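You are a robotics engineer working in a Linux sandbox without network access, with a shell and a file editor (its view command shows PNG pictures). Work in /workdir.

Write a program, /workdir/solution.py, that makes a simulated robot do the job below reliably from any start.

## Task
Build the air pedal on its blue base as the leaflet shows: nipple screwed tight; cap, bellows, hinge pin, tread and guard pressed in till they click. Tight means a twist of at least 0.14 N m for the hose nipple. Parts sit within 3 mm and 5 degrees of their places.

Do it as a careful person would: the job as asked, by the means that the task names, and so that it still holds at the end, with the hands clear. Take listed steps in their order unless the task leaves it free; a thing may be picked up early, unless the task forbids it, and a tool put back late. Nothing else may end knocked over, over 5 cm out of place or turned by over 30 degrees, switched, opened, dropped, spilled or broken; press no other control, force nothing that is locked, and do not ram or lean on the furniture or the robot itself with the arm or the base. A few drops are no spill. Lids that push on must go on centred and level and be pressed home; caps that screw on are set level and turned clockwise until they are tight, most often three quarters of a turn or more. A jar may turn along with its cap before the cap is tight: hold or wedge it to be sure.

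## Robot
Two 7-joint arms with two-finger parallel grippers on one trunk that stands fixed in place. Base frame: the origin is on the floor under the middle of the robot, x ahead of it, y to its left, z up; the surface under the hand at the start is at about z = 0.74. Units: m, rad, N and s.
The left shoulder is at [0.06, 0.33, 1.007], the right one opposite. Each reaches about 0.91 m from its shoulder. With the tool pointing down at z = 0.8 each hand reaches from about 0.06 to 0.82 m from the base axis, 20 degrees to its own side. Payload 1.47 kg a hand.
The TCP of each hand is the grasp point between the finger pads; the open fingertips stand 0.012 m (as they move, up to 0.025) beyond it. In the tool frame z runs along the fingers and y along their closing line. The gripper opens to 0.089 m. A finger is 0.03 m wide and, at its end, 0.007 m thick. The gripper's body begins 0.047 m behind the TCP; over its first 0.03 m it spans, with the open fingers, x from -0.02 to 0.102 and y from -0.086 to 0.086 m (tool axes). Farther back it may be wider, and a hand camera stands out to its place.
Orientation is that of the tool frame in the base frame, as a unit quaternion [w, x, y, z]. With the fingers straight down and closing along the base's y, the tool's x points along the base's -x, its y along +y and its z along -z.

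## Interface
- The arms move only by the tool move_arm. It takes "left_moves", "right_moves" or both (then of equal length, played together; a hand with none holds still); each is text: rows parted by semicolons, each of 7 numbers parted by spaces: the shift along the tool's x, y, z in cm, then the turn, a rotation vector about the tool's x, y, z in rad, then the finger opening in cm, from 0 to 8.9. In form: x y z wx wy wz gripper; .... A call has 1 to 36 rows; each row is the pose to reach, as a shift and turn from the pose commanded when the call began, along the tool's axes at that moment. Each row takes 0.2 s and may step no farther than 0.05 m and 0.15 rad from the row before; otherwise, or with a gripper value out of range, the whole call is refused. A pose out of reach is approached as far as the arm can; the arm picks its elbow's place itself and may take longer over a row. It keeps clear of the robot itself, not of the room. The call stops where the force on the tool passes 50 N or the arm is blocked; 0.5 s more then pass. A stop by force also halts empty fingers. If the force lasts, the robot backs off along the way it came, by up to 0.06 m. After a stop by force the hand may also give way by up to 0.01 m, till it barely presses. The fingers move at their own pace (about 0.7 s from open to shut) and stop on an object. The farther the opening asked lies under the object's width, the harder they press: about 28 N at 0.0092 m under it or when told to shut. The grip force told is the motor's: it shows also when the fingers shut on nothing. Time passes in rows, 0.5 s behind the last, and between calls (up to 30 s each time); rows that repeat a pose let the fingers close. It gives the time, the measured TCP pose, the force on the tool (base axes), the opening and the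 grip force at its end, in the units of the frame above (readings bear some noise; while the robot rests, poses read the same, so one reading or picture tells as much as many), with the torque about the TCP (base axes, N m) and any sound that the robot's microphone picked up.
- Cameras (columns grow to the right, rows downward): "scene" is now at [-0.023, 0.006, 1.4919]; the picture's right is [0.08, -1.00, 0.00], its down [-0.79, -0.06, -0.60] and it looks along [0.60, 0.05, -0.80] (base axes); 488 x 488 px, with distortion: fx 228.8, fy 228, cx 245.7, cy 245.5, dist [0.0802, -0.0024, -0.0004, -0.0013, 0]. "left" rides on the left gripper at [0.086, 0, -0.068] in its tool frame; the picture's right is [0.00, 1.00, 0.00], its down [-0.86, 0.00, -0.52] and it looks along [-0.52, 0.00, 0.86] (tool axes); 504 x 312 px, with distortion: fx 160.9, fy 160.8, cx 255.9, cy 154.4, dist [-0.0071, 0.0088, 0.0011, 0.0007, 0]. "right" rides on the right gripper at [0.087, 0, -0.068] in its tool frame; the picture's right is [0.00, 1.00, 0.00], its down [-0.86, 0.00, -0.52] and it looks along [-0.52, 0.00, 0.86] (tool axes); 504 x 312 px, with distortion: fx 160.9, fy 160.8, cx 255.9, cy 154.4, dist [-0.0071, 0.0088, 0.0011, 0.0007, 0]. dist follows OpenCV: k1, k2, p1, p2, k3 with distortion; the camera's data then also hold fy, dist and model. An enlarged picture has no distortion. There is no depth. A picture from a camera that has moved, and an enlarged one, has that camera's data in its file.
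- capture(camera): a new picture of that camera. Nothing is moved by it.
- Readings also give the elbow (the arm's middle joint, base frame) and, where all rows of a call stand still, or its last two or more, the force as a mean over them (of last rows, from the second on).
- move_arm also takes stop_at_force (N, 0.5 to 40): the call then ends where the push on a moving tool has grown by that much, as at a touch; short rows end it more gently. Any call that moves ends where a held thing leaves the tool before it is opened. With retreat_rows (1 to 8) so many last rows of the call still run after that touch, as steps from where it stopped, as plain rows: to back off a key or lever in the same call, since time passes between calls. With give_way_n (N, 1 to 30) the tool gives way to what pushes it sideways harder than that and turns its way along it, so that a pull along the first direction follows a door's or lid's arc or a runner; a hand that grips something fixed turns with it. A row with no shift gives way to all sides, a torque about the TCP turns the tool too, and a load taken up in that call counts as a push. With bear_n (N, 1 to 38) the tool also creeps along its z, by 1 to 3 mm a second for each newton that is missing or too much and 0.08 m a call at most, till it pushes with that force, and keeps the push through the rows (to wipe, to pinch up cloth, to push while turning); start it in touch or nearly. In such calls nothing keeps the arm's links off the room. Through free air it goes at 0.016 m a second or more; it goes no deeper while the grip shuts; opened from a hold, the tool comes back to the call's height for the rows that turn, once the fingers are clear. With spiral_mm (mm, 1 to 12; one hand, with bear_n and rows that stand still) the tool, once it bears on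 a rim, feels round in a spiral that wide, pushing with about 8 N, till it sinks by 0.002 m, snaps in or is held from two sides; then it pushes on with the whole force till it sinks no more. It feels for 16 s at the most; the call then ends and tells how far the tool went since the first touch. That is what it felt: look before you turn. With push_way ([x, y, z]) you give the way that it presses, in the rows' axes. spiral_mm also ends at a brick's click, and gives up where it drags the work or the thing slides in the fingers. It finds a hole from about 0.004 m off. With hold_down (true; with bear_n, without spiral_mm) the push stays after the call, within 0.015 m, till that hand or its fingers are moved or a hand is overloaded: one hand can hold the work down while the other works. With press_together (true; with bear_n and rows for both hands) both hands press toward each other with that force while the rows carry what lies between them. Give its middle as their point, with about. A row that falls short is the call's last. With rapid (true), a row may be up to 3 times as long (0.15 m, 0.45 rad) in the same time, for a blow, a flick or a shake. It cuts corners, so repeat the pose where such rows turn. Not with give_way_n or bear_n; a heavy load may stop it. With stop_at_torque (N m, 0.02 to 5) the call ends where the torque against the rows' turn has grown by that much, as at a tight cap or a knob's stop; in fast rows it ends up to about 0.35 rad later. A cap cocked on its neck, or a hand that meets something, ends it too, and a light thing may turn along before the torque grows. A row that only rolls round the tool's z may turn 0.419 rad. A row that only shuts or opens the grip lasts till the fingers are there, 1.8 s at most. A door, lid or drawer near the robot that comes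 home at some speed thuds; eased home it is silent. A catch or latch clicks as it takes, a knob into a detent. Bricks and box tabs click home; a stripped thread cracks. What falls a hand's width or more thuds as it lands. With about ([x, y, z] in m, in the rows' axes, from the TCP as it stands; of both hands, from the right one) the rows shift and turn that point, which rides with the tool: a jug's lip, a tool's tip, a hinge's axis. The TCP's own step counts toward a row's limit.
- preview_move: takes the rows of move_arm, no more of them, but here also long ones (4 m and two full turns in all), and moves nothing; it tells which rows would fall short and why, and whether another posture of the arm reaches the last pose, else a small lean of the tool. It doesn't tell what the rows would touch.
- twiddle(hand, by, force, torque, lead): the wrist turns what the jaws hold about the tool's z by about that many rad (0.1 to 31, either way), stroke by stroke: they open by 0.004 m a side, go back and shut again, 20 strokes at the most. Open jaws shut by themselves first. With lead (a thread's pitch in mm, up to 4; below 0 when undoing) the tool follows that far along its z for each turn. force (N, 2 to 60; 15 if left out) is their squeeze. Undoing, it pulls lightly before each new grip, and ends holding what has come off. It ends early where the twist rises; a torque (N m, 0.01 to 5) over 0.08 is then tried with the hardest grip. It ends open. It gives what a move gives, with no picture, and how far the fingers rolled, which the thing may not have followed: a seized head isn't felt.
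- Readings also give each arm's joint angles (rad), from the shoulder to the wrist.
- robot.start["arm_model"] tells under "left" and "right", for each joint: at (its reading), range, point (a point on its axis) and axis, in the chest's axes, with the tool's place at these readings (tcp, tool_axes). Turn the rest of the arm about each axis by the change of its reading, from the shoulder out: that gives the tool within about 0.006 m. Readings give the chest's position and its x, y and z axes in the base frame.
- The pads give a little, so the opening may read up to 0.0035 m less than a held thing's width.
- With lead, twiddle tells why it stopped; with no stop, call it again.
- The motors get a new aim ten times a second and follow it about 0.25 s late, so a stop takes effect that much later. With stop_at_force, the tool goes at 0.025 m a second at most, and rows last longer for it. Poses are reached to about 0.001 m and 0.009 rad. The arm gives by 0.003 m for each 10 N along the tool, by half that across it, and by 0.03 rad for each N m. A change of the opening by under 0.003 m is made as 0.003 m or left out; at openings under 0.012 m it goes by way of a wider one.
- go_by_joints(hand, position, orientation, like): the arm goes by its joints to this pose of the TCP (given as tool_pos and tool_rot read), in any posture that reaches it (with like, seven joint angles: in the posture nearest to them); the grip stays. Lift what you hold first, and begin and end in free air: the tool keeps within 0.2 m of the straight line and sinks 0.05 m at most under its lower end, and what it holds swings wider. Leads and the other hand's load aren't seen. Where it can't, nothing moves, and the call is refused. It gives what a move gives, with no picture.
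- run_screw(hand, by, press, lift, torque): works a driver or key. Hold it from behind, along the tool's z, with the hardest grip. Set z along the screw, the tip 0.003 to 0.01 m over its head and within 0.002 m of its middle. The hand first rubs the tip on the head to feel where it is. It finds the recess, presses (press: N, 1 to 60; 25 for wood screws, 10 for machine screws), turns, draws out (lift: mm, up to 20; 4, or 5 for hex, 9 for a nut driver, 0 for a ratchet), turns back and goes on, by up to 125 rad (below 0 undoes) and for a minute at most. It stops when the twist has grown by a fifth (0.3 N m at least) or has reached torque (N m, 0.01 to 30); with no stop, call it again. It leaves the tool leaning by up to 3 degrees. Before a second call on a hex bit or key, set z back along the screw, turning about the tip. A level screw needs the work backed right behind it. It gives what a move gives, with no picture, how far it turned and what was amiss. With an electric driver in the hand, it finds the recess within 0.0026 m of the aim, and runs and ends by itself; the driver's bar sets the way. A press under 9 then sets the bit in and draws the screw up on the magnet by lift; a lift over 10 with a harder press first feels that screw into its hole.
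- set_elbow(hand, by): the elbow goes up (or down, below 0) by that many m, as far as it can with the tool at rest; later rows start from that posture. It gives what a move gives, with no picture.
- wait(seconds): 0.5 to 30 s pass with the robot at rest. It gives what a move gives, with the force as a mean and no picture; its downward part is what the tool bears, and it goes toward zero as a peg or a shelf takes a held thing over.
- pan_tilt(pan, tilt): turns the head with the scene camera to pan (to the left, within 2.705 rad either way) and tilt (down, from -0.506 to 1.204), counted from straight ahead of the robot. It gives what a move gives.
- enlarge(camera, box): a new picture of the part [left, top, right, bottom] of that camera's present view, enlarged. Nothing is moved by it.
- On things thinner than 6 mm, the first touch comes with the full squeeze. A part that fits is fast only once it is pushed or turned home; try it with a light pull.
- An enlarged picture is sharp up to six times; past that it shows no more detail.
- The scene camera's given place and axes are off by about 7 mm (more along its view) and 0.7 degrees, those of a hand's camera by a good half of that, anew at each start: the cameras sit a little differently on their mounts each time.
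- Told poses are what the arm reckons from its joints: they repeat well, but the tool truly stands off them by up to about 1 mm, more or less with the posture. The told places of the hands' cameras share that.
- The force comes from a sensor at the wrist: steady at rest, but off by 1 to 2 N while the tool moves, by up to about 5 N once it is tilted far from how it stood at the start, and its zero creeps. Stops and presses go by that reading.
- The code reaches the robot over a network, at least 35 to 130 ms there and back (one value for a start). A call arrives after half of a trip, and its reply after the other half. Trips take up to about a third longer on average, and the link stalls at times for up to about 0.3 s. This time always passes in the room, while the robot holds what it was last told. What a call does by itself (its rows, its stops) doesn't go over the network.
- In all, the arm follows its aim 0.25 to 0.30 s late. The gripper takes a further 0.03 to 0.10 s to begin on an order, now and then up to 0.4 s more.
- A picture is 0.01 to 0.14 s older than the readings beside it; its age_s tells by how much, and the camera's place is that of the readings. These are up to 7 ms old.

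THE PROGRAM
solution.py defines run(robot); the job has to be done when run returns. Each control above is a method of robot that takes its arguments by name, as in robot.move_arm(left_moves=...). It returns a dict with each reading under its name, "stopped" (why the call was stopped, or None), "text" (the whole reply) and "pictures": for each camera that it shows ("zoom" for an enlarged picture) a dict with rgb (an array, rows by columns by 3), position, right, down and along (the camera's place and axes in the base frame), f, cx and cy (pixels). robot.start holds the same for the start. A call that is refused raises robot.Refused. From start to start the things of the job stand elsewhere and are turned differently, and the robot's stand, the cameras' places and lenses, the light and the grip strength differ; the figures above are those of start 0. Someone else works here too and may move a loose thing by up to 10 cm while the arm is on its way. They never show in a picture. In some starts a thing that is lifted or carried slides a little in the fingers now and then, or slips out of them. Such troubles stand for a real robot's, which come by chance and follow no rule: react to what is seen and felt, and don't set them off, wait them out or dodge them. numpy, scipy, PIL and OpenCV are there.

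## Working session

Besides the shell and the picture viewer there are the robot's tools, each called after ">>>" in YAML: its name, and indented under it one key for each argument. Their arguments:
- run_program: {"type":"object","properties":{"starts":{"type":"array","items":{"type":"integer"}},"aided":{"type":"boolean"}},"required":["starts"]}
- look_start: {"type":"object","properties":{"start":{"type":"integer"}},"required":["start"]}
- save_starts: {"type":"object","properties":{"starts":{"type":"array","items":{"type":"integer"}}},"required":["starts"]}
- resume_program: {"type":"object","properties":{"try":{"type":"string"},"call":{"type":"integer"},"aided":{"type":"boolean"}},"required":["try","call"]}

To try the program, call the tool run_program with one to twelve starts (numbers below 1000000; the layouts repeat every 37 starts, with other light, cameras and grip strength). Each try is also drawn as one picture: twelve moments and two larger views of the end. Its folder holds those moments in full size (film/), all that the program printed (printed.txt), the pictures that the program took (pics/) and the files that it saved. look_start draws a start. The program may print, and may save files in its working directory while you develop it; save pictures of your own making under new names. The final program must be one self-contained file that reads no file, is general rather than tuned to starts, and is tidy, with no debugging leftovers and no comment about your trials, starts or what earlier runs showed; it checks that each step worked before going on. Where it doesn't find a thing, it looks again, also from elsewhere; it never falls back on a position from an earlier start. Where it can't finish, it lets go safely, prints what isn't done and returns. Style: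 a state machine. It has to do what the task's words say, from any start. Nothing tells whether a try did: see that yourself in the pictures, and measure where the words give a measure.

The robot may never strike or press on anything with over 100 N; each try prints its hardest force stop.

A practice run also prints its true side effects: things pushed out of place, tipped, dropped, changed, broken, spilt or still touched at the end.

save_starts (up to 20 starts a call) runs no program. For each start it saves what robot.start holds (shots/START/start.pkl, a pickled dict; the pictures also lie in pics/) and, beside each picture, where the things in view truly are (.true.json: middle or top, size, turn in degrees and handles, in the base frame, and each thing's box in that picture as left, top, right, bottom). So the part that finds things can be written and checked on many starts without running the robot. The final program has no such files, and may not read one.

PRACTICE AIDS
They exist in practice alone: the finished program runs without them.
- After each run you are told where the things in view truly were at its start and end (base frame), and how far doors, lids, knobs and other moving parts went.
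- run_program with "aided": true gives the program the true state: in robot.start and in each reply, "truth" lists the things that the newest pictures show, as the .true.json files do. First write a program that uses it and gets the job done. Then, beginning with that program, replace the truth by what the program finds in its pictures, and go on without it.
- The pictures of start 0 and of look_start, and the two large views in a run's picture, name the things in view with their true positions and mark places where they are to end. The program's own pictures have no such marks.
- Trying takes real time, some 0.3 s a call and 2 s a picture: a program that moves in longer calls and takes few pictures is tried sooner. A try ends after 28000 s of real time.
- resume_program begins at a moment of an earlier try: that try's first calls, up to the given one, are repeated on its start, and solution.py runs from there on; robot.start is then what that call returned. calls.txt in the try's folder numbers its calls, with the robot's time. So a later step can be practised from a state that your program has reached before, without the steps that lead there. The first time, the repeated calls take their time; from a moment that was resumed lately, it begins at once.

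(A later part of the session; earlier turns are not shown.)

```bash
cd /workdir && ls && wc -l src/*.py && cat src/h_job.py
```

```text
dev
pics
runs
shots
solution.py
src
start0
tr.py
tr2.py
   354 src/a_geom.py
   122 src/b_shapes.py
   202 src/c_arm.py
   530 src/d_plan.py
    31 src/e_camera.py
   209 src/f_sight.py
   264 src/g_survey.py
   488 src/h_job.py
  2200 total


# ----------------------------------------------------------------------------
# The job, as a state machine
# ----------------------------------------------------------------------------

State = enum.Enum('State', 'ORIENT SURVEY SEARCH SHOVE TAKE PUT_DOWN SEAT FASTEN CONFIRM RECOVER FINISH GIVE_UP END')

SETBACKS_PER_STEP, STATES_PER_STEP = 12, 90
TIGHT, TIGHT_ENOUGH = 0.23, 0.18
FIRM_PUSH = 36
FEEL = collections.defaultdict(lambda: 4, pin=8, guard=9)
TIP_OPENING = collections.defaultdict(lambda: 0.013, cap=0.0, pin=0.0)
# A part has gone in if it stops within so many mm of where it should hang.
ROOM = {'nipple': 2.5, 'cap': 4, 'bellows': 3.5, 'spring': 5, 'treadle': 5, 'pin': 4, 'tread': 0.8, 'guard': 5}
# Where to try in turn, away from the camera and across its view, and how much more room is then granted (mm).
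PROBES = ((0, 0, 0), (0, 0, 0), (1.7, 0, 0), (-1.7, 0, 0), (0, 1.5, 0), (0, -1.5, 0), (3.4, 0, 0), (-3.4, 0, 0),
          (0, 0, 1.5))


class Job:
    """Each state is a method that returns the next state, or raises Setback."""

    def __init__(self, robot):
        self.robot, self.bench = robot, Bench()
        self.arms = self.left, self.right = Arm(robot, 'left'), Arm(robot, 'right')
        self.eyes = {arm: Camera(robot, arm.side, robot.start['pictures'][arm.side], arm) for arm in self.arms}
        self.survey = None
        self.done = 0
        self.begin_step()

    def begin_step(self):
        self.part, self.arm, self.origin, self.stopover = None, self.left, None, None
        self.visits = collections.Counter()
        self.misses = self.fastenings = 0
        self.fastened = False
        self.clicks = self.left.clicks + self.right.clicks
        self.bench.shunned = []

    def run(self):
        state = State.ORIENT
        while state is not State.END:
            self.visits[state] += 1
            if self.visits[State.RECOVER] > SETBACKS_PER_STEP or sum(self.visits.values()) > STATES_PER_STEP:
                state = State.GIVE_UP
            try:
                state = getattr(self, state.name.lower() + '_state')()
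            except Setback as setback:
                print('%s: %s' % (state.name, setback))
                state = State.RECOVER

    # What the step at hand asks for

    @property
    def step(self):
        return STEPS[self.done]

    @property
    def way(self):
        return rot_z(heading(self.bench.base.pose[:3, 0])) @ self.step.way

    @property
    def rise(self):
        return -self.way * (self.step.clear + (5 if self.step.kind == 'pin' else 35)) * MM

    def seat(self, short=0.0):
        """Where the part goes, or that pose some mm short of it. The tread goes where the treadle's holes are."""
        ground = self.bench.base.pose
        if self.step.kind == 'tread':
            ground = self.bench.all('treadle')[0].pose @ inv(SEAT_OF['treadle'])
        return shifted(ground @ self.step.seat, -self.way * short * MM)

    def short_of_seat(self):
        """How far (mm) the part still has to go."""
        return (like(self.part.kind, self.seat(), self.part.pose) - self.part.pose)[:3, 3] @ self.way / MM

    def clicked(self):
        return self.left.clicks + self.right.clicks > self.clicks

    def loose_parts(self):
        return [thing for thing in self.bench.all(self.step.kind) if not thing.fitted]

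    # Small skills

    def bring(self, arm, pose, opening=None):
        """Takes one arm to a pose and lets it come to rest; the other one keeps out of the way."""
        self.bench.park(self.right if arm is self.left else self.left)
        self.arm = arm
        self.bench.travel(arm, pose)
        arm.play([arm.aim] * 2, opening)

    def look(self, *points, margin=0.02):
        return self.eyes[self.arm].look(np.vstack(points), margin)

    def overlook(self, arm, point, distance=0.2):
        """Brings a hand's camera over a point."""
        side = 1 if arm is self.left else -1
        self.bring(arm, self.bench.outlook(arm, point, side * rad([65, 110, 20, 155]), distance), WIDEST)

    def check_load(self):
        if not self.arm.holding():
            raise Setback('the %s has slipped out' % self.part.kind)

    @contextlib.contextmanager
    def risking(self, *tools):
        """If the block meets a setback other than a slip, later plans avoid these poses of the tool."""
        try:
            yield
        except Setback:
            if not self.arm.load or self.arm.holding():
                self.bench.shunned += tools
            raise

    def let_go(self):
        arm = self.arm
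        wide = spread_for(arm.opening)
        arm.load = None
        arm.grip(wide)
        arm.line(backed(arm.aim, HOVER), pace=0.015, dwell=2)

    def brace(self):
        """Stands the left fingers behind the far lug, one on each side of where the pin comes out."""
        bench, way = self.bench, self.way
        point = carry(bench.base.pose, np.array([HINGE[0], 37, HINGE[1] - 4]) * MM)
        arm, pose = bench.tips_at([self.left], bench.base, point, -way, 0.013)
        arm.grip(0.013)
        bench.travel(arm, shifted(pose, 0.04 * UP + 0.02 * way))
        if not arm.line(shifted(pose, 0.006 * way), pace=0.005, stop_at_force=6):
            raise Setback('something is in the way behind the lug')
        arm.line(pose, pace=0.003, dwell=1)
        return arm

    def unbrace(self):
        self.left.line(shifted(self.left.pose, 0.012 * self.way), pace=0.01)
        self.bench.park(self.left)

    def press(self):
        """Presses the part along its way with the fingertips till it clicks."""
        bench, part, way = self.bench, self.part, self.way
        braced, opening = part.kind == 'pin', TIP_OPENING[part.kind]
        arms = [self.right] if braced else sorted(self.arms, key=lambda arm: arm is not self.arm)

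        def spot():
            return carry(self.seat(self.step.hang + 4), (0, 0, part.shape.corners[:, 2].max()))
        arm, pose = bench.tips_at(arms, part, spot(), way, opening)
        planned = spot()
        arm.grip(opening)
        self.bring(arm, shifted(pose, 0.025 * UP - 0.01 * way))
        trim_base(self.look(part.corners, margin=0.055), bench)
        if not arm.steer(shifted(pose, spot() - planned), pace=0.005, dwell=1, stop_at_force=6):
            raise Setback('the %s stands higher than it should' % part.kind)
        backstop = self.brace() if braced else None
        start = arm.aim
        arm.push(way, 0.03, FIRM_PUSH, 0.0025, backstop)
        self.relax(arm, backstop)
        arm.line(shifted(start, 0.025 * UP - 0.01 * way), pace=0.015, dwell=2)
        return self.clicked()

    def relax(self, arm, backstop):
        """Ends a push; against a backstop both hands give up their share of it by turns."""
        if backstop:
            arm.line(between(arm.aim, arm.pose, 0.5), pace=0.01)
            backstop.ease()
        arm.ease()
        if backstop:
            self.unbrace()

    def screw(self):
        """Turns the part clockwise, stroke by stroke, till the wrist reads that it is tight."""
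        bench, part = self.bench, self.part
        arm, first, sweep = bench.stroke(sorted(self.arms, key=lambda arm: arm is not self.arm), part, self.seat())
        hold = inv(self.seat()) @ first
        arm.grip(KNURL_OPEN)
        self.bring(arm, backed(first, 0.05))
        trim_base(self.look(part.corners, margin=0.055), bench)
        centre, first = self.seat()[:3, 3], self.seat() @ hold
        shut = KNURL.width * MM - SQUEEZE[part.kind]

        def at(turn):
            return shifted(turned(first, -turn * UP, centre), -0.0003 * turn * UP)

        def regrip():
            turn = -rotvec(arm.aim[:3, :3] @ first[:3, :3].T)[2]
            back = [at(t) for t in np.linspace(turn, 0, int(abs(turn) / 0.4) + 2)]
            arm.play([arm.aim] + back + [first] * 2, [KNURL_OPEN] * (len(back) + 2) + [shut], rapid=True)
            if abs(arm.opening - KNURL.width * MM) > 0.003:
                raise Setback('the fingers have missed the knurl')

        def tighten():
            regrip()
            slack = arm.twist(centre)
            for turn in rad(np.arange(3, 46, 3)):
                arm.play([at(turn)] * 2)
                if arm.twist(centre) - slack > TIGHT:
                    break
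            loaded = arm.twist(centre)
            arm.play([arm.aim] * 3, KNURL_OPEN)
            return loaded - arm.twist(centre)

        if not arm.steer(first, pace=0.005, dwell=1, stop_at_force=6):
            raise Setback('the fingers cannot get round the knurl')
        first, tight = arm.aim, False
        for turns in np.arange(0, 7, sweep / (2 * np.pi)):
            regrip()
            brisk = bool(turns < 2.5 and self.fastenings == 1)
            rows = [at(t) for t in np.linspace(0, sweep, int(sweep / (0.3 if brisk else 0.13)) + 2)[1:]]
            tight = not arm.play(rows, stop_at_torque=0.12, rapid=brisk) and tighten() > TIGHT_ENOUGH
            if tight:
                break
        arm.grip(KNURL_OPEN)
        arm.line(backed(arm.aim, 0.05), pace=0.015, dwell=2)
        return tight

    # The states

    def orient_state(self):
        """Finds the base, and learns from it how each camera sits on its mount."""
        bench = self.bench
        self.survey = None
        for arm in self.arms:
            bench.park(arm)
        self.robot.pan_tilt(pan=(0, 0.15, -0.15)[self.visits[State.RECOVER] % 3], tilt=0.85)
        survey = Survey(Camera(self.robot, 'scene', self.robot.capture(camera='scene')['pictures']['scene']), bench)
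        survey.landmarks()
        for arm, side in zip(self.arms, SIDES):
            views = []
            for yaw in (20, 110, 200):
                self.bring(arm, bench.outlook(arm, bench.base.middle, side * rad([yaw, yaw + 15])))
                views.append(self.look(bench.base.corners))
            self.eyes[arm].mount, fit = calibrate(views, bench.base.pose, 0.55)
            if fit.score < 0.5:
                raise Setback('the views of the base do not agree')
            bench.move_base(fit.pose)
            bench.park(arm)
        survey.camera.mount, fit = calibrate([survey.camera.look(bench.base.corners, 0.04)], bench.base.pose, 1, True)
        if fit.score < 0.5:
            raise Setback('the scene camera does not agree with the hands')
        survey.landmarks()
        self.survey = survey
        self.begin_step()
        return State.SURVEY

    def survey_state(self):
        """Looks over the bench, and decides how to go on."""
        for arm in self.arms:
            self.bench.park(arm)
        if self.done == len(STEPS):
            return State.FINISH
        self.survey.update()
        if self.part and self.part.fitted:
            return State.CONFIRM
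        return State.TAKE if self.loose_parts() and self.misses < 2 else State.SEARCH

    def search_state(self):
        """Looks for the part from above with the hands' cameras."""
        bench, kind = self.bench, self.step.kind
        bench.forget(*self.loose_parts())
        self.misses = 0
        for arm, x, y in itertools.product(self.arms[::-1], (0.74, 0.48), (0.08, 0.28)):
            spot = np.array([x, bench.base.pose[1, 3] + (y if arm is self.left else -y), TABLE])
            with contextlib.suppress(Setback):
                self.overlook(arm, spot, 0.3)
                if find(self.eyes[arm], self.look(spot, margin=0.17), kind, bench):
                    return State.TAKE
        raise Setback('the %s is nowhere in sight' % kind)

    def choose(self):
        """The loose part that is easiest to fit, and the plan for it."""
        placing = [self.right] if self.step.kind == 'pin' else self.arms
        plans = [(thing, self.bench.plan(self.arms, thing, self.seat(self.step.hang), self.rise, placing))
                 for thing in self.loose_parts()]
        return min(plans, key=lambda pair: pair[1].cost)

    def sight_part(self):
        """Measures the loose part with the camera of the hand that hovers over it. Returns the picture."""
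        part = self.part
        view = self.look(part.corners, margin=0.025)
        fit = seek(view, part.kind, part.pose, 0.02, self.bench.besides(part))
        part.glimpse = None
        if fit.score < LIKELY:
            self.misses += 1
            raise Setback('the %s is not where it was' % part.kind)
        part.pose = like(part.kind, fit.pose, part.pose)
        return view

    def shove_state(self):
        """Looks closely at a part that is hard to get at; if it still is, slides it into the open."""
        bench, part = self.bench, self.part
        self.overlook(min(self.arms, key=lambda arm: np.linalg.norm(arm.chain.points[0] - part.middle)), part.middle)
        self.sight_part()
        if self.choose()[1].cost < AWKWARD:
            return State.TAKE
        shove = bench.shove(self.arms, part)
        if not shove:
            raise Setback('no hand can get at the ' + part.kind)
        arm, pose, slide = shove.arm, shove.pose, shove.slide
        bench.shunned.append(pose)
        arm.grip(0.0)
        self.bring(arm, shifted(pose, LIFT * UP))
        if arm.line(pose, pace=0.004, dwell=1, stop_at_force=5):
            arm.line(shifted(pose, slide + RUN_UP * unit(slide)), pace=0.004, stop_at_force=5)
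            arm.line(shifted(arm.aim, -0.002 * unit(slide)))
        arm.line(shifted(arm.aim, LIFT * UP), pace=0.01)
        return State.SURVEY

    def take_state(self):
        """Hovers over the part, measures it twice on the way down, grips and lifts it."""
        bench = self.bench
        part, plan = self.choose()
        self.part, arm, planned, others = part, plan.arm, part.pose, bench.besides(part)
        if plan.cost > AWKWARD * (1 + self.visits[State.SHOVE] / 2):
            return State.SHOVE
        arm.grip(spread_for(plan.width))
        with self.risking(plan.tool):
            self.bring(arm, backed(plan.tool, HOVER))
        views = [self.sight_part()]
        if apart(part.pose, planned)[1] > 0.6 or not bench.allows(arm, part, part.pose @ plan.hold, plan):
            return State.TAKE
        if not arm.line(backed(part.pose @ plan.hold, 0.03), pace=0.01, dwell=2, stop_at_force=6):
            raise Setback('something is in the way to the ' + part.kind)
        views.append(self.look(part.corners, margin=0.01))
        spread = leeway(part.kind, part.pose)
        if refine(views[1:], part.kind, part.pose, spread, others, 0.002).score < 0.35:
            raise Setback('the %s has been moved' % part.kind)
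        part.pose = like(part.kind, refine(views, part.kind, part.pose, spread, others, 0.002).pose, planned)

        tool = part.pose @ plan.hold
        with self.risking(tool, plan.tool):
            arm.steer(backed(tool, 0.026))
            if not arm.steer(tool, pace=0.003, dwell=1, stop_at_force=5):
                if apart(arm.pose, tool)[0] > 0.004:
                    arm.line(backed(arm.aim, 0.04), pace=0.015)
                    raise Setback('the fingers met something short of the ' + part.kind)
                arm.line(shifted(arm.aim, 0.0015 * UP))
            arm.grip(max(0.0, plan.width - SQUEEZE[part.kind]))
            if not arm.holding() or not -SOFT.get(part.kind, 0.003) < arm.opening - plan.width < 0.003:
                self.let_go()
                raise Setback('the fingers have missed the ' + part.kind)
        self.origin, self.stopover = part.pose, plan.stopover
        arm.take_up(part, plan.hold @ inv(tool) @ arm.pose, plan.width)
        arm.line(shifted(arm.aim, LIFT * UP), pace=0.015, dwell=1)
        self.check_load()
        return State.SEAT if plan.stopover is None else State.PUT_DOWN

    def put_down_state(self):
        """Lays the part down in the open or where it came from, to take it with another hold."""
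        bench, arm, part = self.bench, self.arm, self.part
        planned = [] if self.stopover is None else [[self.stopover]]
        choices = (bench.drop_off(arm, places, LIFT * UP) for places in planned + [bench.free_places(part)])
        place = next((choice for choice in choices if choice is not None), self.origin)
        with self.risking(place @ arm.hold):
            self.bring(arm, shifted(place, LIFT * UP) @ arm.hold)
        self.check_load()
        if arm.line(shifted(place, 0.005 * UP) @ arm.hold, pace=0.005, dwell=1, stop_at_force=5):
            arm.push(-UP, 0.02, 2.5)
        arm.ease()
        self.let_go()
        part.pose, self.stopover = place, None
        return State.TAKE if planned else State.SURVEY

    def align(self):
        """Measures the base and the held part in one picture. Returns the part's pose at the mouth of its seat."""
        bench, part = self.bench, self.part
        self.check_load()
        view = self.look(part.corners, carry(self.seat(), part.shape.corners), margin=0.055)
        fix_load(view, self.arm, bench)
        trim_base(view, bench)
        if part.kind == 'tread':
            treadle = bench.all('treadle')[0]
            fit = refine([view], 'treadle', bench.base.pose @ SEAT_OF['treadle'], HINGED, bench.besides(treadle), 0.003)
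            treadle.pose = fit.pose
        return like(part.kind, self.seat(self.step.clear + 5), part.pose)

    def seat_state(self):
        """Carries the part over its seat, lines it up by eye, and feels it in."""
        bench, arm, part = self.bench, self.arm, self.part
        place = bench.drop_off(arm, [self.seat(self.step.hang)], self.rise)
        if place is None:
            return State.PUT_DOWN
        with self.risking(place @ arm.hold):
            self.bring(arm, shifted(place, self.rise + 0.04 * UP * (part.kind == 'pin')) @ arm.hold)
            mouth = self.align()
            for _ in range(3):
                if not arm.steer(mouth @ arm.hold, pace=0.008, dwell=2, stop_at_force=6):
                    raise Setback('something is in the way of the ' + part.kind)
                mouth = self.align()
                if np.linalg.norm(carry(mouth, part.shape.corners) - part.corners, axis=1).max() < 0.002:
                    break
            self.feel_in(mouth)
        self.let_go()
        part.fitted, self.fastenings = True, 0
        return State.CONFIRM

    def feel_in(self, mouth):
        """Lowers the held part from the mouth of its seat till it bears there, trying to all sides."""
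        arm, part, step, way = self.arm, self.part, self.step, self.way
        backstop = self.brace() if part.kind == 'pin' else None
        across = unit(np.cross(way, part.middle - (arm.pose @ self.eyes[arm].seat)[:3, 3]))
        for a, b, grace in PROBES:
            arm.steer(shifted(mouth, (a * np.cross(across, way) + b * across) * MM) @ arm.hold, dwell=1)
            force = arm.push(way, (step.clear + 13) * MM, FEEL[part.kind], np.clip(step.clear / 8, 1.2, 3) * MM)
            self.check_load()
            above = self.short_of_seat() - step.hang
            entered = self.clicked() or force >= FEEL[part.kind] and -6 < above < ROOM[part.kind] + grace
            if entered:
                break
            arm.ease()
            arm.line(shifted(arm.aim, -way * (step.clear + 5 - self.short_of_seat()) * MM), pace=0.006, dwell=1)
            mouth = self.align()
        if entered and backstop and not self.clicked():
            arm.push(way, 0.02, FIRM_PUSH - FEEL[part.kind], 0.002, backstop)
        self.relax(arm, backstop)
        if not entered:
            raise Setback('the %s does not go in' % part.kind)

    def sits(self):
        """Whether the camera of the hand shows the part on its seat."""
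        bench, part = self.bench, self.part
        view = self.look(part.corners, margin=0.05)
        trim_base(view, bench)
        place = part.pose = like(part.kind, self.seat(0 if self.fastened else self.step.hang), part.pose)
        fit = refine([view], part.kind, place, SEATED, bench.besides(part), 0.003)
        off = np.linalg.norm(carry(fit.pose, part.shape.middle) - part.middle)
        return fit.score > 0.48 and off < 0.003 and apart(like(part.kind, fit.pose, place), place)[1] < rad(6)

    def confirm_state(self):
        """Makes sure that the part sits where it should, and sees whether the step is done."""
        part, step = self.part, self.step
        snapped = step.fasten == 'press' and self.clicked()
        self.fastened = self.fastened or snapped or not step.fasten
        sits = snapped or np.linalg.norm(self.arm.pose[:3, 3] - part.middle) < 0.2 and self.sits()
        if not sits:
            self.overlook(self.arm, part.middle)
            sits = self.sits()
        if not sits or not self.fastened and self.fastenings >= 2:
            part.fitted, self.fastened = False, False
            raise Setback('the %s does not sit in its place' % part.kind)
        if not self.fastened:
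            return State.FASTEN
        part.pose = like(part.kind, self.seat(), part.pose)
        print('fitted: the', part.kind)
        self.done += 1
        self.begin_step()
        return State.SURVEY

    def fasten_state(self):
        self.fastenings += 1
        self.fastened = self.screw() if self.step.fasten == 'screw' else self.press()
        return State.CONFIRM

    def recover_state(self):
        """Takes stock of what the hands hold, and gets them clear."""
        self.stopover = None
        for arm in self.arms:
            arm.play([arm.aim])
            if arm.load and not arm.holding():
                self.bench.forget(arm.load)
                arm.load = self.part = None
            if not arm.load and arm.holding():
                arm.grip(spread_for(arm.opening))
            self.bench.stand_off(arm)
        if self.arm.load:
            return State.PUT_DOWN
        return State.SURVEY if self.survey else State.ORIENT

    def finish_state(self):
        print('The air pedal is built.')
        return State.END

    def give_up_state(self):
        """Lays down what is held, takes the hands away and says what is left to do."""
        for arm in self.arms:
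            with contextlib.suppress(Setback):
                if arm.load:
                    self.stopover = None
                    self.put_down_state()
            with contextlib.suppress(Setback):
                if arm.holding():
                    arm.push(-UP, 0.3, 3, 0.005)
                    arm.load = None
                    arm.grip(spread_for(arm.opening))
                self.bench.park(arm)
        print('Not done:', ', '.join(step.kind for step in STEPS[self.done:]) or 'parking the hands')
        return State.END


def run(robot):
    Job(robot).run()
```

```bash
cd /workdir && cat src/d_plan.py
```

```text
# ----------------------------------------------------------------------------
# The bench, and how to move over it
# ----------------------------------------------------------------------------

TABLE = 0.74
DOWNWARD = np.diag([-1.0, 1.0, -1.0])
PLAY = 0.018
HOVER = 0.065
LIFT = 0.05
RUN_UP = 0.006
AWKWARD = 4.0
# Ways round an obstacle: so far up, and so far toward the robot.
DETOURS = ((0.02, 0), (0.06, 0), (0.04, 0.06), (0.11, 0), (0.06, 0.14), (0.18, 0))
ROUND = ('nipple', 'cap', 'bellows', 'spring', 'pin')


def on_side(height):
    """A thing lying with its x up and its z along the bench's x."""
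    return frame((0, 0, height * MM), rot_z(np.pi) @ rot_y(-np.pi / 2))


def on_head(height):
    return frame((0, 0, height * MM), rot_x(np.pi))


# The ways in which each thing can rest on a level top.
RESTS = {
    'base': [frame()], 'board': [frame()], 'rest': [frame()], 'leaflet': [frame()], 'tread': [frame()],
    'nipple': [on_side(12.2)], 'cap': [on_side(7.4), frame()],
    'bellows': [frame()], 'spring': [frame(), on_side(8.3)],
    'treadle': [frame((0, 0, 13 * MM))], 'pin': [on_side(8)], 'guard': [on_side(25), frame()],
}

# A way to pinch a part, in its frame. The hand comes along toward, or slopes from that about the closing
# axis (degrees); its lowest corner sinks so far past the point (mm).
Pinch = collections.namedtuple('Pinch', 'point closing toward width slopes sink')
X, Y, Z = np.eye(3)
LEANS = (0, 14, -14, 28, -28, 42, -42)
PINCHES = {
    'nipple': [Pinch((0, 0, z), Y, -X, 24.4, (0, 25, 45, -25, -34, -46, -52), 10) for z in (9, 12, 18)]
              + [Pinch((0, 0, 7), Y, -Z, 24.4, (0, 12, 24), 5.5), Pinch((0, 0, 8.5), Z, -X, 35, LEANS, 6)],
    'cap': [Pinch((0, 0, z), Y, -X, 14.8, (0, 25, 45, -25, -36, -44, -52, -60), 5.5) for z in (11, 14, 16)]
           + [Pinch((0, 0, 13), Y, -Z, 14.8, (0, 14, 28), 8), Pinch((0, 0, 7), Y, Z, 14.8, (0, -33, -46), 8),
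              Pinch((0, 0, 9.5), Z, -X, 19, LEANS, 5)],
    'bellows': [Pinch((0, 0, 15), Y, -Z, 44, (0, 14, 28, 42), 9), Pinch((0, 0, 17), Y, -X, 44, (0, -34), 10),
                Pinch((6, 0, 15), Y, -Z, 44, (42, 50), 9)],
    'spring': [Pinch((0, 0, 22), Y, -Z, 16.6, (0, 14, 28, 42), 9),
               Pinch((0, 0, 23), Y, -X, 16.6, (0, -25, -33, -46, -52), 6), Pinch((0, 0, 14.8), Z, -X, 29.5, LEANS, 5)],
    'pin': [Pinch((0, 0, z), Y, -X, 16, (0, -12), 5.8) for z in (19, 22)]
           + [Pinch((0, 0, 8), Y, -X, 16, (0, 25, -25, 42, -42), 5.5)],
    'treadle': [Pinch((x, 0, 7), Y, -Z, 58, LEANS, 9) for x in (55, 42, 70)],
    'tread': [Pinch((x, 0, 8), Y, -Z, 48, LEANS + (52, -52), 5) for x in (0, 15, 28)],
    'guard': [Pinch((14, s * 48, 55), Y, -X, 3, (0, 25, 45, -20, -32, -46), 12) for s in SIDES]
             + [Pinch((14, 0, 93.5), Z, -X, 3, LEANS, 12), Pinch((0, 0, 88), X, -Z, 50, LEANS[:5], 10)],
}
KNURL, KNURL_OPEN = Pinch((0, 0, 8), Y, -Z, 24.4, (), 5), 0.036

# How far under a part's width the fingers are told to shut, and how far the soft parts give.
SQUEEZE = collections.defaultdict(lambda: 0.012, bellows=0.011, spring=0.007)
SOFT = {'bellows': 0.011, 'tread': 0.007}

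# The steps of the leaflet. A part goes to its seat (in the base's frame) along way. It is free till it is
# within clear of the seat, goes on by itself to within hang, and is then fastened (mm).
Step = collections.namedtuple('Step', 'kind seat way clear hang fasten')
STEPS = [
    Step('nipple', frame((BOSS[0] * MM, 0, 23 * MM)), -Z, 9, 4, 'screw'),
    Step('cap', frame((BOSS[0] * MM, 0, 35 * MM)), -Z, 14, 1.3, 'press'),
    Step('bellows', frame((STUD[0] * MM, 0, 11 * MM)), -Z, 9, 1.3, 'press'),
    Step('spring', frame((POST[0] * MM, POST[1] * MM, 11 * MM)), -Z, 16, 0, None),
    Step('spring', frame((POST[0] * MM, -POST[1] * MM, 11 * MM)), -Z, 16, 0, None),
    Step('treadle', frame((HINGE[0] * MM, 0, HINGE[1] * MM)), -Z, 28, 0, None),
    Step('pin', frame((HINGE[0] * MM, -38 * MM, HINGE[1] * MM), rot_z(-np.pi / 2)) @ on_side(0), Y, 78.4, 1.3, 'press'),
    Step('tread', frame(((HINGE[0] + np.mean(PEG_HOLES)) * MM, 0, 40.7 * MM)), -Z, 3, 1.3, 'press'),
    Step('guard', frame((SLOT[0] * MM, 0, 11 * MM)), -Z, 14, 1.3, 'press'),
]
SEAT_OF = {step.kind: step.seat for step in STEPS}


def twins(kind):
    """The poses of a part, in its own frame, in which it looks and works the same."""
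    count = 16 if kind in ROUND else 2 if kind in ('tread', 'guard') else 1
    turns = [frame(R=rot_z(2 * np.pi * k / count)) for k in range(count)]
    if kind == 'spring':
        turns += [on_head(29.5) @ T for T in turns]
    return np.array(turns)


def like(kind, pose, model):
    """Of the poses in which a part looks the same as at pose, the one that is turned least from the model."""
    alike = pose @ twins(kind)
    pose = alike[np.einsum('nij,ij->n', alike[:, :3, :3], model[:3, :3]).argmax()]
    if kind in ROUND:
        return frame(pose[:3, 3], rot(swing(model[:3, 2], pose[:3, 2])) @ model[:3, :3])
    return pose


def pinch_pose(pinch, slope, side):
    """The tool's pose in the frame of a part that it pinches."""
    y, z = side * pinch.closing, rot(slope * pinch.closing) @ pinch.toward
    R = np.stack([np.cross(y, z), y, z], 1)
    lean = abs(slope)
    across = (14.5 - pinch.sink * np.sin(lean)) * min(1, lean / rad(25))
    depth = (pinch.sink - (14.5 - across) * np.sin(lean)) / np.cos(lean)
    on_pad = np.array([across * np.sign(R[:, 0] @ pinch.toward), 0, tip_length(pinch.width * MM) / MM - depth])
    return frame((pinch.point - R @ on_pad) * MM, R)


@functools.lru_cache(None)
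def holds(kind):
    """All ways to hold a part: poses of the tool in its frame, the widths, and how poor each is."""
    found = []
    for rank, pinch in enumerate(PINCHES[kind]):
        balls = hand_balls(pinch.width * MM + PLAY)
        for slope, side in itertools.product(rad(pinch.slopes), SIDES):
            pose = pinch_pose(pinch, slope, side)
            if (SHAPES[kind].gap(carry(pose, balls[:, :3])) > balls[:, 3] + 0.002).all():
                fault = 0.04 * rank + 0.5 * abs(slope) + 0.5 * (kind in ROUND) * pinch.closing[2]
                found.append((pose, pinch.width * MM, fault))
    return [np.array(column) for column in zip(*found)]


class Thing:
    """fitted: it sits on the base. glimpse: how it showed in the wide picture in which it was found."""

    def __init__(self, kind, pose):
        self.kind, self.shape, self.pose = kind, SHAPES[kind], pose
        self.fitted = False
        self.glimpse = None

    @property
    def corners(self):
        return carry(self.pose, self.shape.corners)

    @property
    def middle(self):
        return carry(self.pose, self.shape.middle)


def place_balls(poses, balls):
    centres = balls[:, :3] @ poses[:, :3, :3].transpose(0, 2, 1) + poses[:, None, :3, 3]
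    return np.concatenate([centres, np.broadcast_to(balls[:, 3:], centres.shape[:2] + (1,))], 2)


def backed(poses, distance):
    """Tool poses drawn back along their fingers."""
    return poses @ frame((0, 0, -distance))


def spread_for(width):
    return min(width + PLAY, WIDEST)


# tool is where the hand takes the part, and hold that pose in the part's frame.
Plan = collections.namedtuple('Plan', 'cost arm width tool hold stopover')
Shove = collections.namedtuple('Shove', 'cost frees arm pose slide')


def cheapest(choices):
    return min(choices, key=lambda choice: choice.cost, default=None)


class Bench:
    """What stands where, and how much room that leaves for a hand. shunned: tool poses that did not work."""

    def __init__(self):
        self.things = []
        self.base = None
        self.surroundings = []
        self.sides = (-0.45, 0.45)
        self.shunned = []

    def fence(self, base):
        """Keeps the hands off the other jobs at the two sides of the base."""
        motor = block((50, 400), (-800, -545), (0, 200))
        cord = prism(np.vstack([arc((190, -425), 85, 0, 180, 9), [(120, -570), (275, -570)]]), 0, 13)
        plug = block((232, 288), (-490, -385), (0, 26))
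        side_job = block((20, 120), (430, 900), (0, 220))
        side_parts = block((-300, 120), (440, 900), (0, 35))
        self.surroundings = [(Shape([solid]), frame(base.pose[:3, 3]))
                             for solid in (motor, cord, plug, side_job, side_parts)]
        self.sides = base.pose[1, 3] + np.array([-0.47, 0.385])

    def move_base(self, pose):
        for thing in self.things:
            if thing.fitted:
                thing.pose = pose @ np.linalg.solve(self.base.pose, thing.pose)
        self.base.pose = pose

    def within(self, places):
        x, y = places[..., 0], places[..., 1]
        return (x > 0.29) & (x < 1.0) & (y > self.sides[0]) & (y < self.sides[1])

    def besides(self, *things):
        return [thing for thing in self.things if thing not in things]

    def all(self, *kinds):
        return [thing for thing in self.things if thing.kind in kinds]

    def forget(self, *things):
        self.things = self.besides(*things)

    def obstacles(self, without=()):
        return self.surroundings + [(t.shape, t.pose) for t in self.things if t not in without]

    def gaps(self, balls, without=(), enough=0.01):
        """For each set of balls, its clearance from the table and from every obstacle."""
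        flat = balls.reshape(-1, 4)
        lows, highs = (np.ascontiguousarray(flat.T[:3] + s * (flat[:, 3] + enough)) for s in (-1, 1))
        gaps = [(balls[..., 2] - balls[..., 3]).min(1) - TABLE]
        for shape, pose in self.obstacles(without):
            corners = carry(pose, shape.corners)
            near = np.nonzero(((lows < corners.max(0)[:, None]) & (highs > corners.min(0)[:, None])).all(0))[0]
            gap = np.full(len(flat), enough)
            if len(near):
                radii = flat[near, 3]
                gap[near] = shape.gap(carry(inv(pose), flat[near, :3]), radii + enough) - radii
            gaps.append(gap.reshape(balls.shape[:2]).min(1))
        return np.stack(gaps, 1)

    def crowding(self, poses, opening, without=(), least=0.0012):
        """How tight it is for a hand at each pose: 0 if free, infinite if it would touch."""
        gaps = self.gaps(place_balls(poses, hand_balls(opening)), without)
        cost = np.sum(np.maximum(0, 1 - gaps / np.r_[0.004, [0.010] * (gaps.shape[1] - 1)]) ** 2, 1)
        return np.where(gaps.min(1) > least, cost, np.inf)

    def effort(self, arm, poses):
        """The strain of an arm at each pose, infinite if it cannot be there."""
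        postures, strain = arm.chain.inverse(poses)
        free = self.gaps(arm.chain.link_balls(postures)).min(1) > 0.005
        off_trunk = backed(poses, 0.25)[:, 0, 3] > 0.22
        return np.where(free & off_trunk, strain, np.inf)

    def distaste(self, poses):
        """The added cost of tool poses that are like shunned ones."""
        return sum(1.5 * ((np.linalg.norm(poses[:, :3, 3] - pose[:3, 3], axis=1) < 0.012)
                          & (np.einsum('nij,ij->n', poses[:, :3, :3], pose[:3, :3]) > 2.92)) for pose in self.shunned)

    def access(self, arm, thing, poses, widths, rise, least=0.0012):
        """The cost of taking or leaving a thing with the tool at each pose; it comes or goes by rise."""
        cost = np.where(poses[:, 2, 2] < -0.3, 0.0, np.inf)
        if thing.kind in ROUND:
            cost[np.abs(poses[:, 2, 1]) > 0.3] = np.inf
        if abs(unit(rise)[2]) < 0.5:
            # Hand and camera stay behind a part that goes in sideways: the other hand stands ahead of it.
            cost[(poses[:, :3, 0] @ unit(rise) < 0) | (poses[:, :3, 2] @ unit(rise) > 0.1)] = np.inf
        cost += self.distaste(poses)
        lifted = shifted(poses, rise)
        for width in np.unique(widths):
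            wide = spread_for(width)
            for where, opening, without in (
                    (poses, width, [thing]), (poses, wide, []), (lifted, width, [thing]),
                    (backed(poses, 0.025), wide, [thing]), (shifted(poses, rise / 2), width, [thing]),
                    (backed(poses, HOVER), wide, [thing])):
                todo = np.nonzero((widths == width) & np.isfinite(cost))[0]
                if len(todo):
                    cost[todo] += 0.4 * self.crowding(where[todo], opening, without, least)
        for where in (poses, lifted, backed(poses, HOVER)):
            todo = np.nonzero(np.isfinite(cost))[0]
            if len(todo):
                cost[todo] += 0.4 * self.effort(arm, where[todo])
        return cost

    def costs(self, arm, thing, places, which, rise=LIFT * UP):
        """For a thing at each of the places and each chosen hold: the least cost, that tool pose, that hold."""
        poses, widths, _ = holds(thing.kind)
        alike = twins(thing.kind)[None]
        grips = np.broadcast_to(alike @ poses[which, None], (len(places), len(which)) + alike.shape[1:])
        tools = places[:, None, None] @ grips
        widths = np.broadcast_to(widths[which][None, :, None], tools.shape[:3])
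        cost = self.access(arm, thing, tools.reshape(-1, 4, 4), widths.ravel(), rise).reshape(tools.shape[:3])
        best = cost.argmin(2)[..., None, None, None]
        return cost.min(2), np.take_along_axis(tools, best, 2)[:, :, 0], np.take_along_axis(grips, best, 2)[:, :, 0]

    def options(self, arms, thing, place, rise=LIFT * UP):
        """For each arm: the cost of every hold of a thing at a place, the tool poses and the holds."""
        faults = holds(thing.kind)[2]
        found = {}
        for arm in arms:
            cost, tools, grips = self.costs(arm, thing, place[None], np.arange(len(faults)), rise)
            found[arm] = cost[0] + faults / 2, tools[0], grips[0]
        return found

    def free_places(self, thing):
        """Poses in which a thing could be put down in the open, handy for the arms."""
        spots = np.array([(x, y, TABLE) for x in np.arange(0.42, 0.66, 0.03) for y in np.arange(-0.42, 0.43, 0.03)])
        obstacles = self.obstacles([thing])
        room = np.min([shape.gap(carry(inv(pose), spots + 0.005 * UP)) for shape, pose in obstacles], axis=0)
        room -= thing.shape.radius
        chosen = []
        for side in SIDES:
            merit = np.minimum(room, 0.07) - 0.12 * np.linalg.norm(spots[:, :2] - (0.5, side * 0.22), axis=1)
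            best = np.where((room > 0.01) & (spots[:, 1] * side > 0), merit, -np.inf)
            chosen += [spots[best.argmax()]] * bool(np.isfinite(best.max()))
        places = []
        for spot, rest in itertools.product(chosen, RESTS[thing.kind]):
            centred = shifted(rest, -carry(rest, thing.shape.middle) * [1, 1, 0])
            count = 1 if thing.kind in ROUND and abs(rest[2, 2]) > 0.5 else 12
            places += [frame(spot, rot_z(2 * np.pi * k / count)) @ centred for k in range(count)]
        return np.array(places).reshape(-1, 4, 4)

    def plan(self, arms, thing, seat, rise, placing):
        """How to take a thing so that one of the placing arms can bring it to its seat; at worst at infinite cost.

        If no good hold serves both ends, the plan leads to a place where it can be taken anew, once or twice."""
        leave = {arm: option[0] for arm, option in self.options(placing, thing, seat, rise).items()}
        take, plans, widths = self.options(arms, thing, thing.pose), [], holds(thing.kind)[1]
        for arm in placing:
            cost, tools, grips = take[arm]
            k = (cost + leave[arm]).argmin()
            plans.append(Plan(cost[k] + leave[arm][k], arm, widths[k], tools[k], grips[k], None))
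        if cheapest(plans).cost > 1.6:
            places, onward = self.handy_places(thing, leave)
            plans += self.stopovers(thing, take, places, onward)
            if cheapest(plans).cost > AWKWARD and len(places):
                there = {arm: self.costs(arm, thing, places, np.arange(len(widths)))[0] for arm in arms}
                leave = {arm: (cost / 2 + onward[:, None]).min(0) for arm, cost in there.items()}
                plans += self.stopovers(thing, take, *self.handy_places(thing, leave, 1.5))
        return cheapest(plans)

    def handy_places(self, thing, leave, slack=1.0):
        """Free places from which a thing can go on, and the cost of that. leave: what each hold costs later."""
        places = self.free_places(thing)
        onward = np.full(len(places), np.inf)
        for arm, cost in leave.items():
            which = [k for k in np.argsort(cost)[:32] if np.isfinite(cost[k])]
            if which and len(places):
                onward = np.minimum(onward, (self.costs(arm, thing, places, which)[0] + cost[which]).min(1))
        good = onward < min(onward.min(initial=np.inf) + slack, 1e3)
        return places[good], onward[good]

    def stopovers(self, thing, take, places, onward):
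        """For each arm, the best plan to bring a thing to one of the places."""
        widths = holds(thing.kind)[1]
        for arm, (cost, tools, grips) in take.items() if len(places) else ():
            which = [k for k in np.argsort(cost)[:max(16, 100 // len(places))] if np.isfinite(cost[k])]
            if which:
                total = 0.5 * (self.costs(arm, thing, places, which)[0] + cost[which]) + onward[:, None] + 0.8
                i, j = np.unravel_index(total.argmin(), total.shape)
                yield Plan(total[i, j], arm, widths[which[j]], tools[which[j]], grips[which[j]], places[i])

    def allows(self, arm, thing, tool, plan):
        """Whether a plan still works with the tool at a slightly different pose."""
        return np.isfinite(self.access(arm, thing, tool[None], np.array([plan.width]), LIFT * UP, 0.0)[0])

    def drop_off(self, arm, places, rise):
        """Of the places for the thing that an arm holds, the one that suits its hold best; None if none does."""
        thing = arm.load
        places = (np.array(places)[:, None] @ twins(thing.kind)).reshape(-1, 4, 4)
        widths = np.full(len(places), max(arm.opening, 0.003))
        cost = self.access(arm, thing, places @ arm.hold, widths, rise, least=-0.0005)
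        return places[cost.argmin()] if np.isfinite(cost.min()) else None

    def slides(self, thing):
        """The ways (m) by which a thing can slide along the table without running into another."""
        rim, found = np.insert(carry(thing.pose, thing.shape.rim), 3, 0.0, axis=1), []
        lengths = np.arange(0, 0.101, 0.0125)
        for yaw in rad(np.arange(0, 360, 30)):
            way = rot_z(yaw) @ X
            gaps = self.gaps(rim + lengths[:, None, None] * np.r_[way, 0], [thing])[:, 1:]
            free = (gaps > np.minimum(gaps[0] - 0.001, 0.003)).all(1)
            free &= self.within(thing.middle + lengths[:, None] * way)
            found += [length * way for length in lengths[np.cumprod(free) > 0][2::2]]
        return found

    def pushing(self, arm, thing, slide):
        """The cost and the first pose of the best way for the tips of shut fingers to slide a thing.

        They push low down if they can, but high up to topple a thing that stands on its head."""
        way, balls, rim = unit(slide), hand_balls(0.0), carry(thing.pose, thing.shape.rim)
        balls = balls[balls[:, 2] > tip_length(0.0) - 0.04]
        outward = unit(np.cross(thing.middle - arm.chain.points[0], UP))
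        low, tall, rear = rim[:, 2].min(), np.ptp(rim[:, 2]), ((thing.middle - rim) @ way).max()
        heights = (0.003, min(0.012, 0.7 * tall))[::-1 if thing.pose[2, 2] < -0.9 else 1]
        poses, cost = [], []
        for lean, yaw, height in itertools.product((0, 15, 30, 42), range(0, 360, 45), heights):
            R = rot(rad(lean) * outward) @ rot_z(heading(way) + rad(yaw)) @ DOWNWARD
            centres = balls[:, :3] @ R.T
            bottom = (centres[:, 2] - balls[:, 3]).min()
            reaching = centres[:, 2] - balls[:, 3] - bottom < tall - height
            front = centres[reaching] @ way + balls[reaching, 3]
            nose = centres[reaching][front > front.max() - 0.002].mean(0)
            place = thing.middle - nose - way * (rear + RUN_UP + front.max() - nose @ way)
            poses.append(frame((*place[:2], low + height - bottom), R))
            cost.append(2 * (1 + R[2, 2]) + 0.6 * (height != heights[0]))
        poses, cost = np.array(poses), np.array(cost)
        cost += self.distaste(poses) + self.crowding(shifted(poses, 0.03 * UP), 0.0)
        for share in (0, 0.5, 1):
            cost += 0.4 * self.crowding(shifted(poses, share * (slide + RUN_UP * way)), 0.0, [thing])
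        for shift in (0 * UP, LIFT * UP, slide):
            cost += 0.4 * self.effort(arm, shifted(poses, shift))
        return cost.min(), poses[cost.argmin()]

    def shoves(self, arms, thing, wanted):
        """The ways to slide a thing so as to get at the wanted one: cost, whether it frees that, arm, pose, slide."""
        start = thing.pose
        for slide in self.slides(thing):
            pushes = [(*self.pushing(arm, thing, slide), arm) for arm in arms]
            cost, pose, arm = min(pushes, key=lambda push: push[0])
            if np.isfinite(cost):
                thing.pose = shifted(start, slide)
                take = min(costs.min() for costs, _, _ in self.options(arms, wanted, wanted.pose).values())
                far = min(np.linalg.norm(wanted.middle - other.chain.points[0]) for other in arms)
                thing.pose = start
                total = min(take, 3) + 0.3 * cost + 12 * far + 8 * np.linalg.norm(slide)
                yield Shove(total, take < 3, arm, pose, slide)

    def shove(self, arms, thing):
        """The best way to slide a thing, or else a loose part next to it, so that it can be taken; or None."""
        found = list(self.shoves(arms, thing, thing))
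        for other in self.all(*SEAT_OF):
            near = other.shape.gap(carry(inv(other.pose), thing.corners)).min() < 0.04
            if near and other is not thing and not other.fitted and not any(shove.frees for shove in found):
                found += [shove for shove in self.shoves(arms, other, thing) if shove.frees]
        return cheapest(found)

    def tips_at(self, arms, thing, point, way, opening):
        """The arm and the pose that best bring the fingertips to a point on a thing, to push it along way."""
        if abs(way[2]) > 0.5:
            yaws, leans = rad(np.arange(0, 360, 20)), rad([0, 15, -15, 30, -30, 42, -42])
            turns = [rot_z(yaw) @ rot_y(lean) @ DOWNWARD for yaw in yaws for lean in leans]
        else:
            turns = [rot(lean * np.cross(way, UP)) @ rot_z(heading(way)) @ DOWNWARD
                     for lean in rad([20, 12, 30])]
        edges = [(14.5 * MM * np.sign(np.round(R[:, 0] @ way, 3)), 0, tip_length(opening)) for R in turns]
        poses = np.array([frame(point - R @ edge, R) for R, edge in zip(turns, edges)])
        cost = 3 * (1 + poses[:, 2, 2]) + self.crowding(poses, opening, [thing])
        cost += self.crowding(shifted(poses, 0.03 * UP - 0.012 * way), opening)
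        found = []
        for rank, arm in enumerate(arms):
            total = cost + 0.3 * rank + 0.5 * sum(self.effort(arm, shifted(poses, dz * UP)) for dz in (-0.005, 0.042))
            found.append((total.min(), rank, arm, poses[total.argmin()]))
        if not np.isfinite(min(found)[0]):
            raise Setback('no fingertip can get to the ' + thing.kind)
        return min(found)[2:]

    def stroke(self, arms, thing, seat):
        """The arm, the first pose and the angle of the clockwise stroke that best turns a part on its seat."""
        yaws, found = rad(np.arange(180, -180, -10)), []
        for (rank, arm), slope in itertools.product(enumerate(arms), (0, 12, -12, 24, -24, 36, -36, 46, -46)):
            hold = pinch_pose(KNURL, rad(slope), 1)
            poses = np.array([seat @ frame(R=rot_z(yaw)) @ hold for yaw in yaws])
            postures = arm.chain.inverse(poses)[0]
            cost = self.effort(arm, poses) + self.effort(arm, backed(poses, 0.05))
            cost += self.crowding(poses, KNURL_OPEN, [thing, self.base])
            cost[~np.isfinite(self.crowding(poses, KNURL_OPEN, [thing]))] = np.inf
            cost[np.abs(postures - np.roll(postures, 1, 0)).max(1) > 0.6] = np.inf
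            for first, count in itertools.product(range(36), range(6, 17)):
                run = np.arange(first, first + count) % 36
                found.append((cost[run].mean() / 2 + cost[run].max() / 4 + 16 / count + abs(slope) / 60 + 0.2 * rank,
                              len(found), arm, poses[first], rad(10) * (count - 1)))
        if not np.isfinite(min(found)[0]):
            raise Setback('no hand can turn the ' + thing.kind)
        return min(found)[2:]

    def outlook(self, arm, target, yaws, distance=0.22):
        """A pose from which a hand's camera sees a point past the fingers, turned by one of the yaws."""
        outward = unit(np.cross(target - arm.chain.points[0], UP))
        sight = np.array([0.087 - 0.25 * distance, 0, 0.97 * distance - 0.068])
        turns = [(lean, rot(rad(lean) * outward) @ rot_z(yaw) @ DOWNWARD) for lean in (0, 15, 30) for yaw in yaws]
        poses = np.array([frame(target - R @ sight, R) for _, R in turns])
        cost = self.effort(arm, poses) + self.crowding(poses, WIDEST) + [lean / 100 for lean, _ in turns]
        if not np.isfinite(cost.min()):
            raise Setback('the %s hand cannot look there' % arm.side)
        return poses[cost.argmin()]

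    def bulk(self, arm, poses):
        """Balls that cover a hand and its load at each pose."""
        balls = hand_balls(arm.opening)
        if arm.load:
            balls = np.vstack([balls, np.insert(carry(inv(arm.hold), arm.load.shape.rim), 3, 0.001, axis=1)])
        return place_balls(poses, balls)

    def stand_off(self, arm, room=0.012):
        """Takes a hand that is close to something into free air, the way that has most room."""
        def gaps(poses):
            return np.minimum(self.gaps(self.bulk(arm, poses), [arm.load], room + 0.02).min(1), room)
        for _ in range(3):
            if gaps(arm.pose[None])[0] >= room:
                return
            merits, ways = [], [UP, -arm.pose[:3, 2], unit(UP + arm.homeward(arm.pose[:3, 3]))]
            for way in ways:
                poses = np.array([shifted(arm.pose, way * distance) for distance in (0.008, 0.016, 0.028, 0.04)])
                merits.append(gaps(poses).sum() + np.isfinite(arm.chain.inverse(poses[-1:], arm.joints)[1][0]))
            arm.line(shifted(arm.aim, 0.04 * ways[np.argmax(merits)]), pace=0.01)

    def route(self, arm, start, end, splits=3):
        """Postures through which an arm gets from start to end with room to spare."""
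        path = np.linspace(start, end, 25)
        poses = arm.chain.forward(path)[0]
        balls = np.concatenate([self.bulk(arm, poses), arm.chain.link_balls(path)], 1)
        gaps = self.gaps(balls, [arm.load], 0.03).min(1)
        places = poses[:, :3, 3]
        tight = gaps.min() < min(0.02, 0.8 * gaps[0], 0.8 * gaps[-1])
        sags = places[:, 2].min() < min(places[0, 2], places[-1, 2]) - 0.035
        strays = np.linalg.norm(places - np.linspace(places[0], places[-1], 25), axis=1).max() > 0.17
        if not (tight or sags or strays or np.abs(end - start).max() > 2.8):
            return [end]
        k = int(np.clip(gaps.argmin(), 3, 21)) if tight else 12
        middle = np.linspace(places[0], places[-1], 25)[k]
        for rise, retreat in DETOURS if splits else ():
            place = (places[k] + middle) / 2 + retreat * arm.homeward(middle)
            place[2] = max(places[k, 2], middle[2]) + rise
            via, strain = arm.chain.inverse(frame(place, poses[k, :3, :3])[None], path[k])
            if np.isfinite(strain[0]):
                legs = [self.route(arm, a, b, splits - 1) for a, b in ((start, via[0]), (via[0], end))]
                if all(legs):
                    return legs[0] + legs[1]
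        return []

    def travel(self, arm, goal):
        """Takes a hand through free air to a pose."""
        postures, strain = arm.chain.inverse(goal[None])
        for room in (0.012, 0.06) if np.isfinite(strain[0]) else ():
            self.stand_off(arm, room)
            stages = self.route(arm, arm.joints, postures[0])
            if stages:
                break
        else:
            raise Setback('the %s arm has no free way' % arm.side)
        for k, posture in enumerate(stages, 1):
            if not arm.swing_to(goal if k == len(stages) else arm.chain.forward(posture[None])[0][0], posture):
                raise Setback('the %s arm was stopped: %s' % (arm.side, arm.stopped))

    def park(self, arm):
        side = 1 if arm.side == 'left' else -1
        goal = frame((0.33, side * 0.47, 0.98), rot_z(side * np.pi / 2) @ DOWNWARD)
        if apart(arm.pose, goal)[0] > 0.02:
            self.travel(arm, goal)
```

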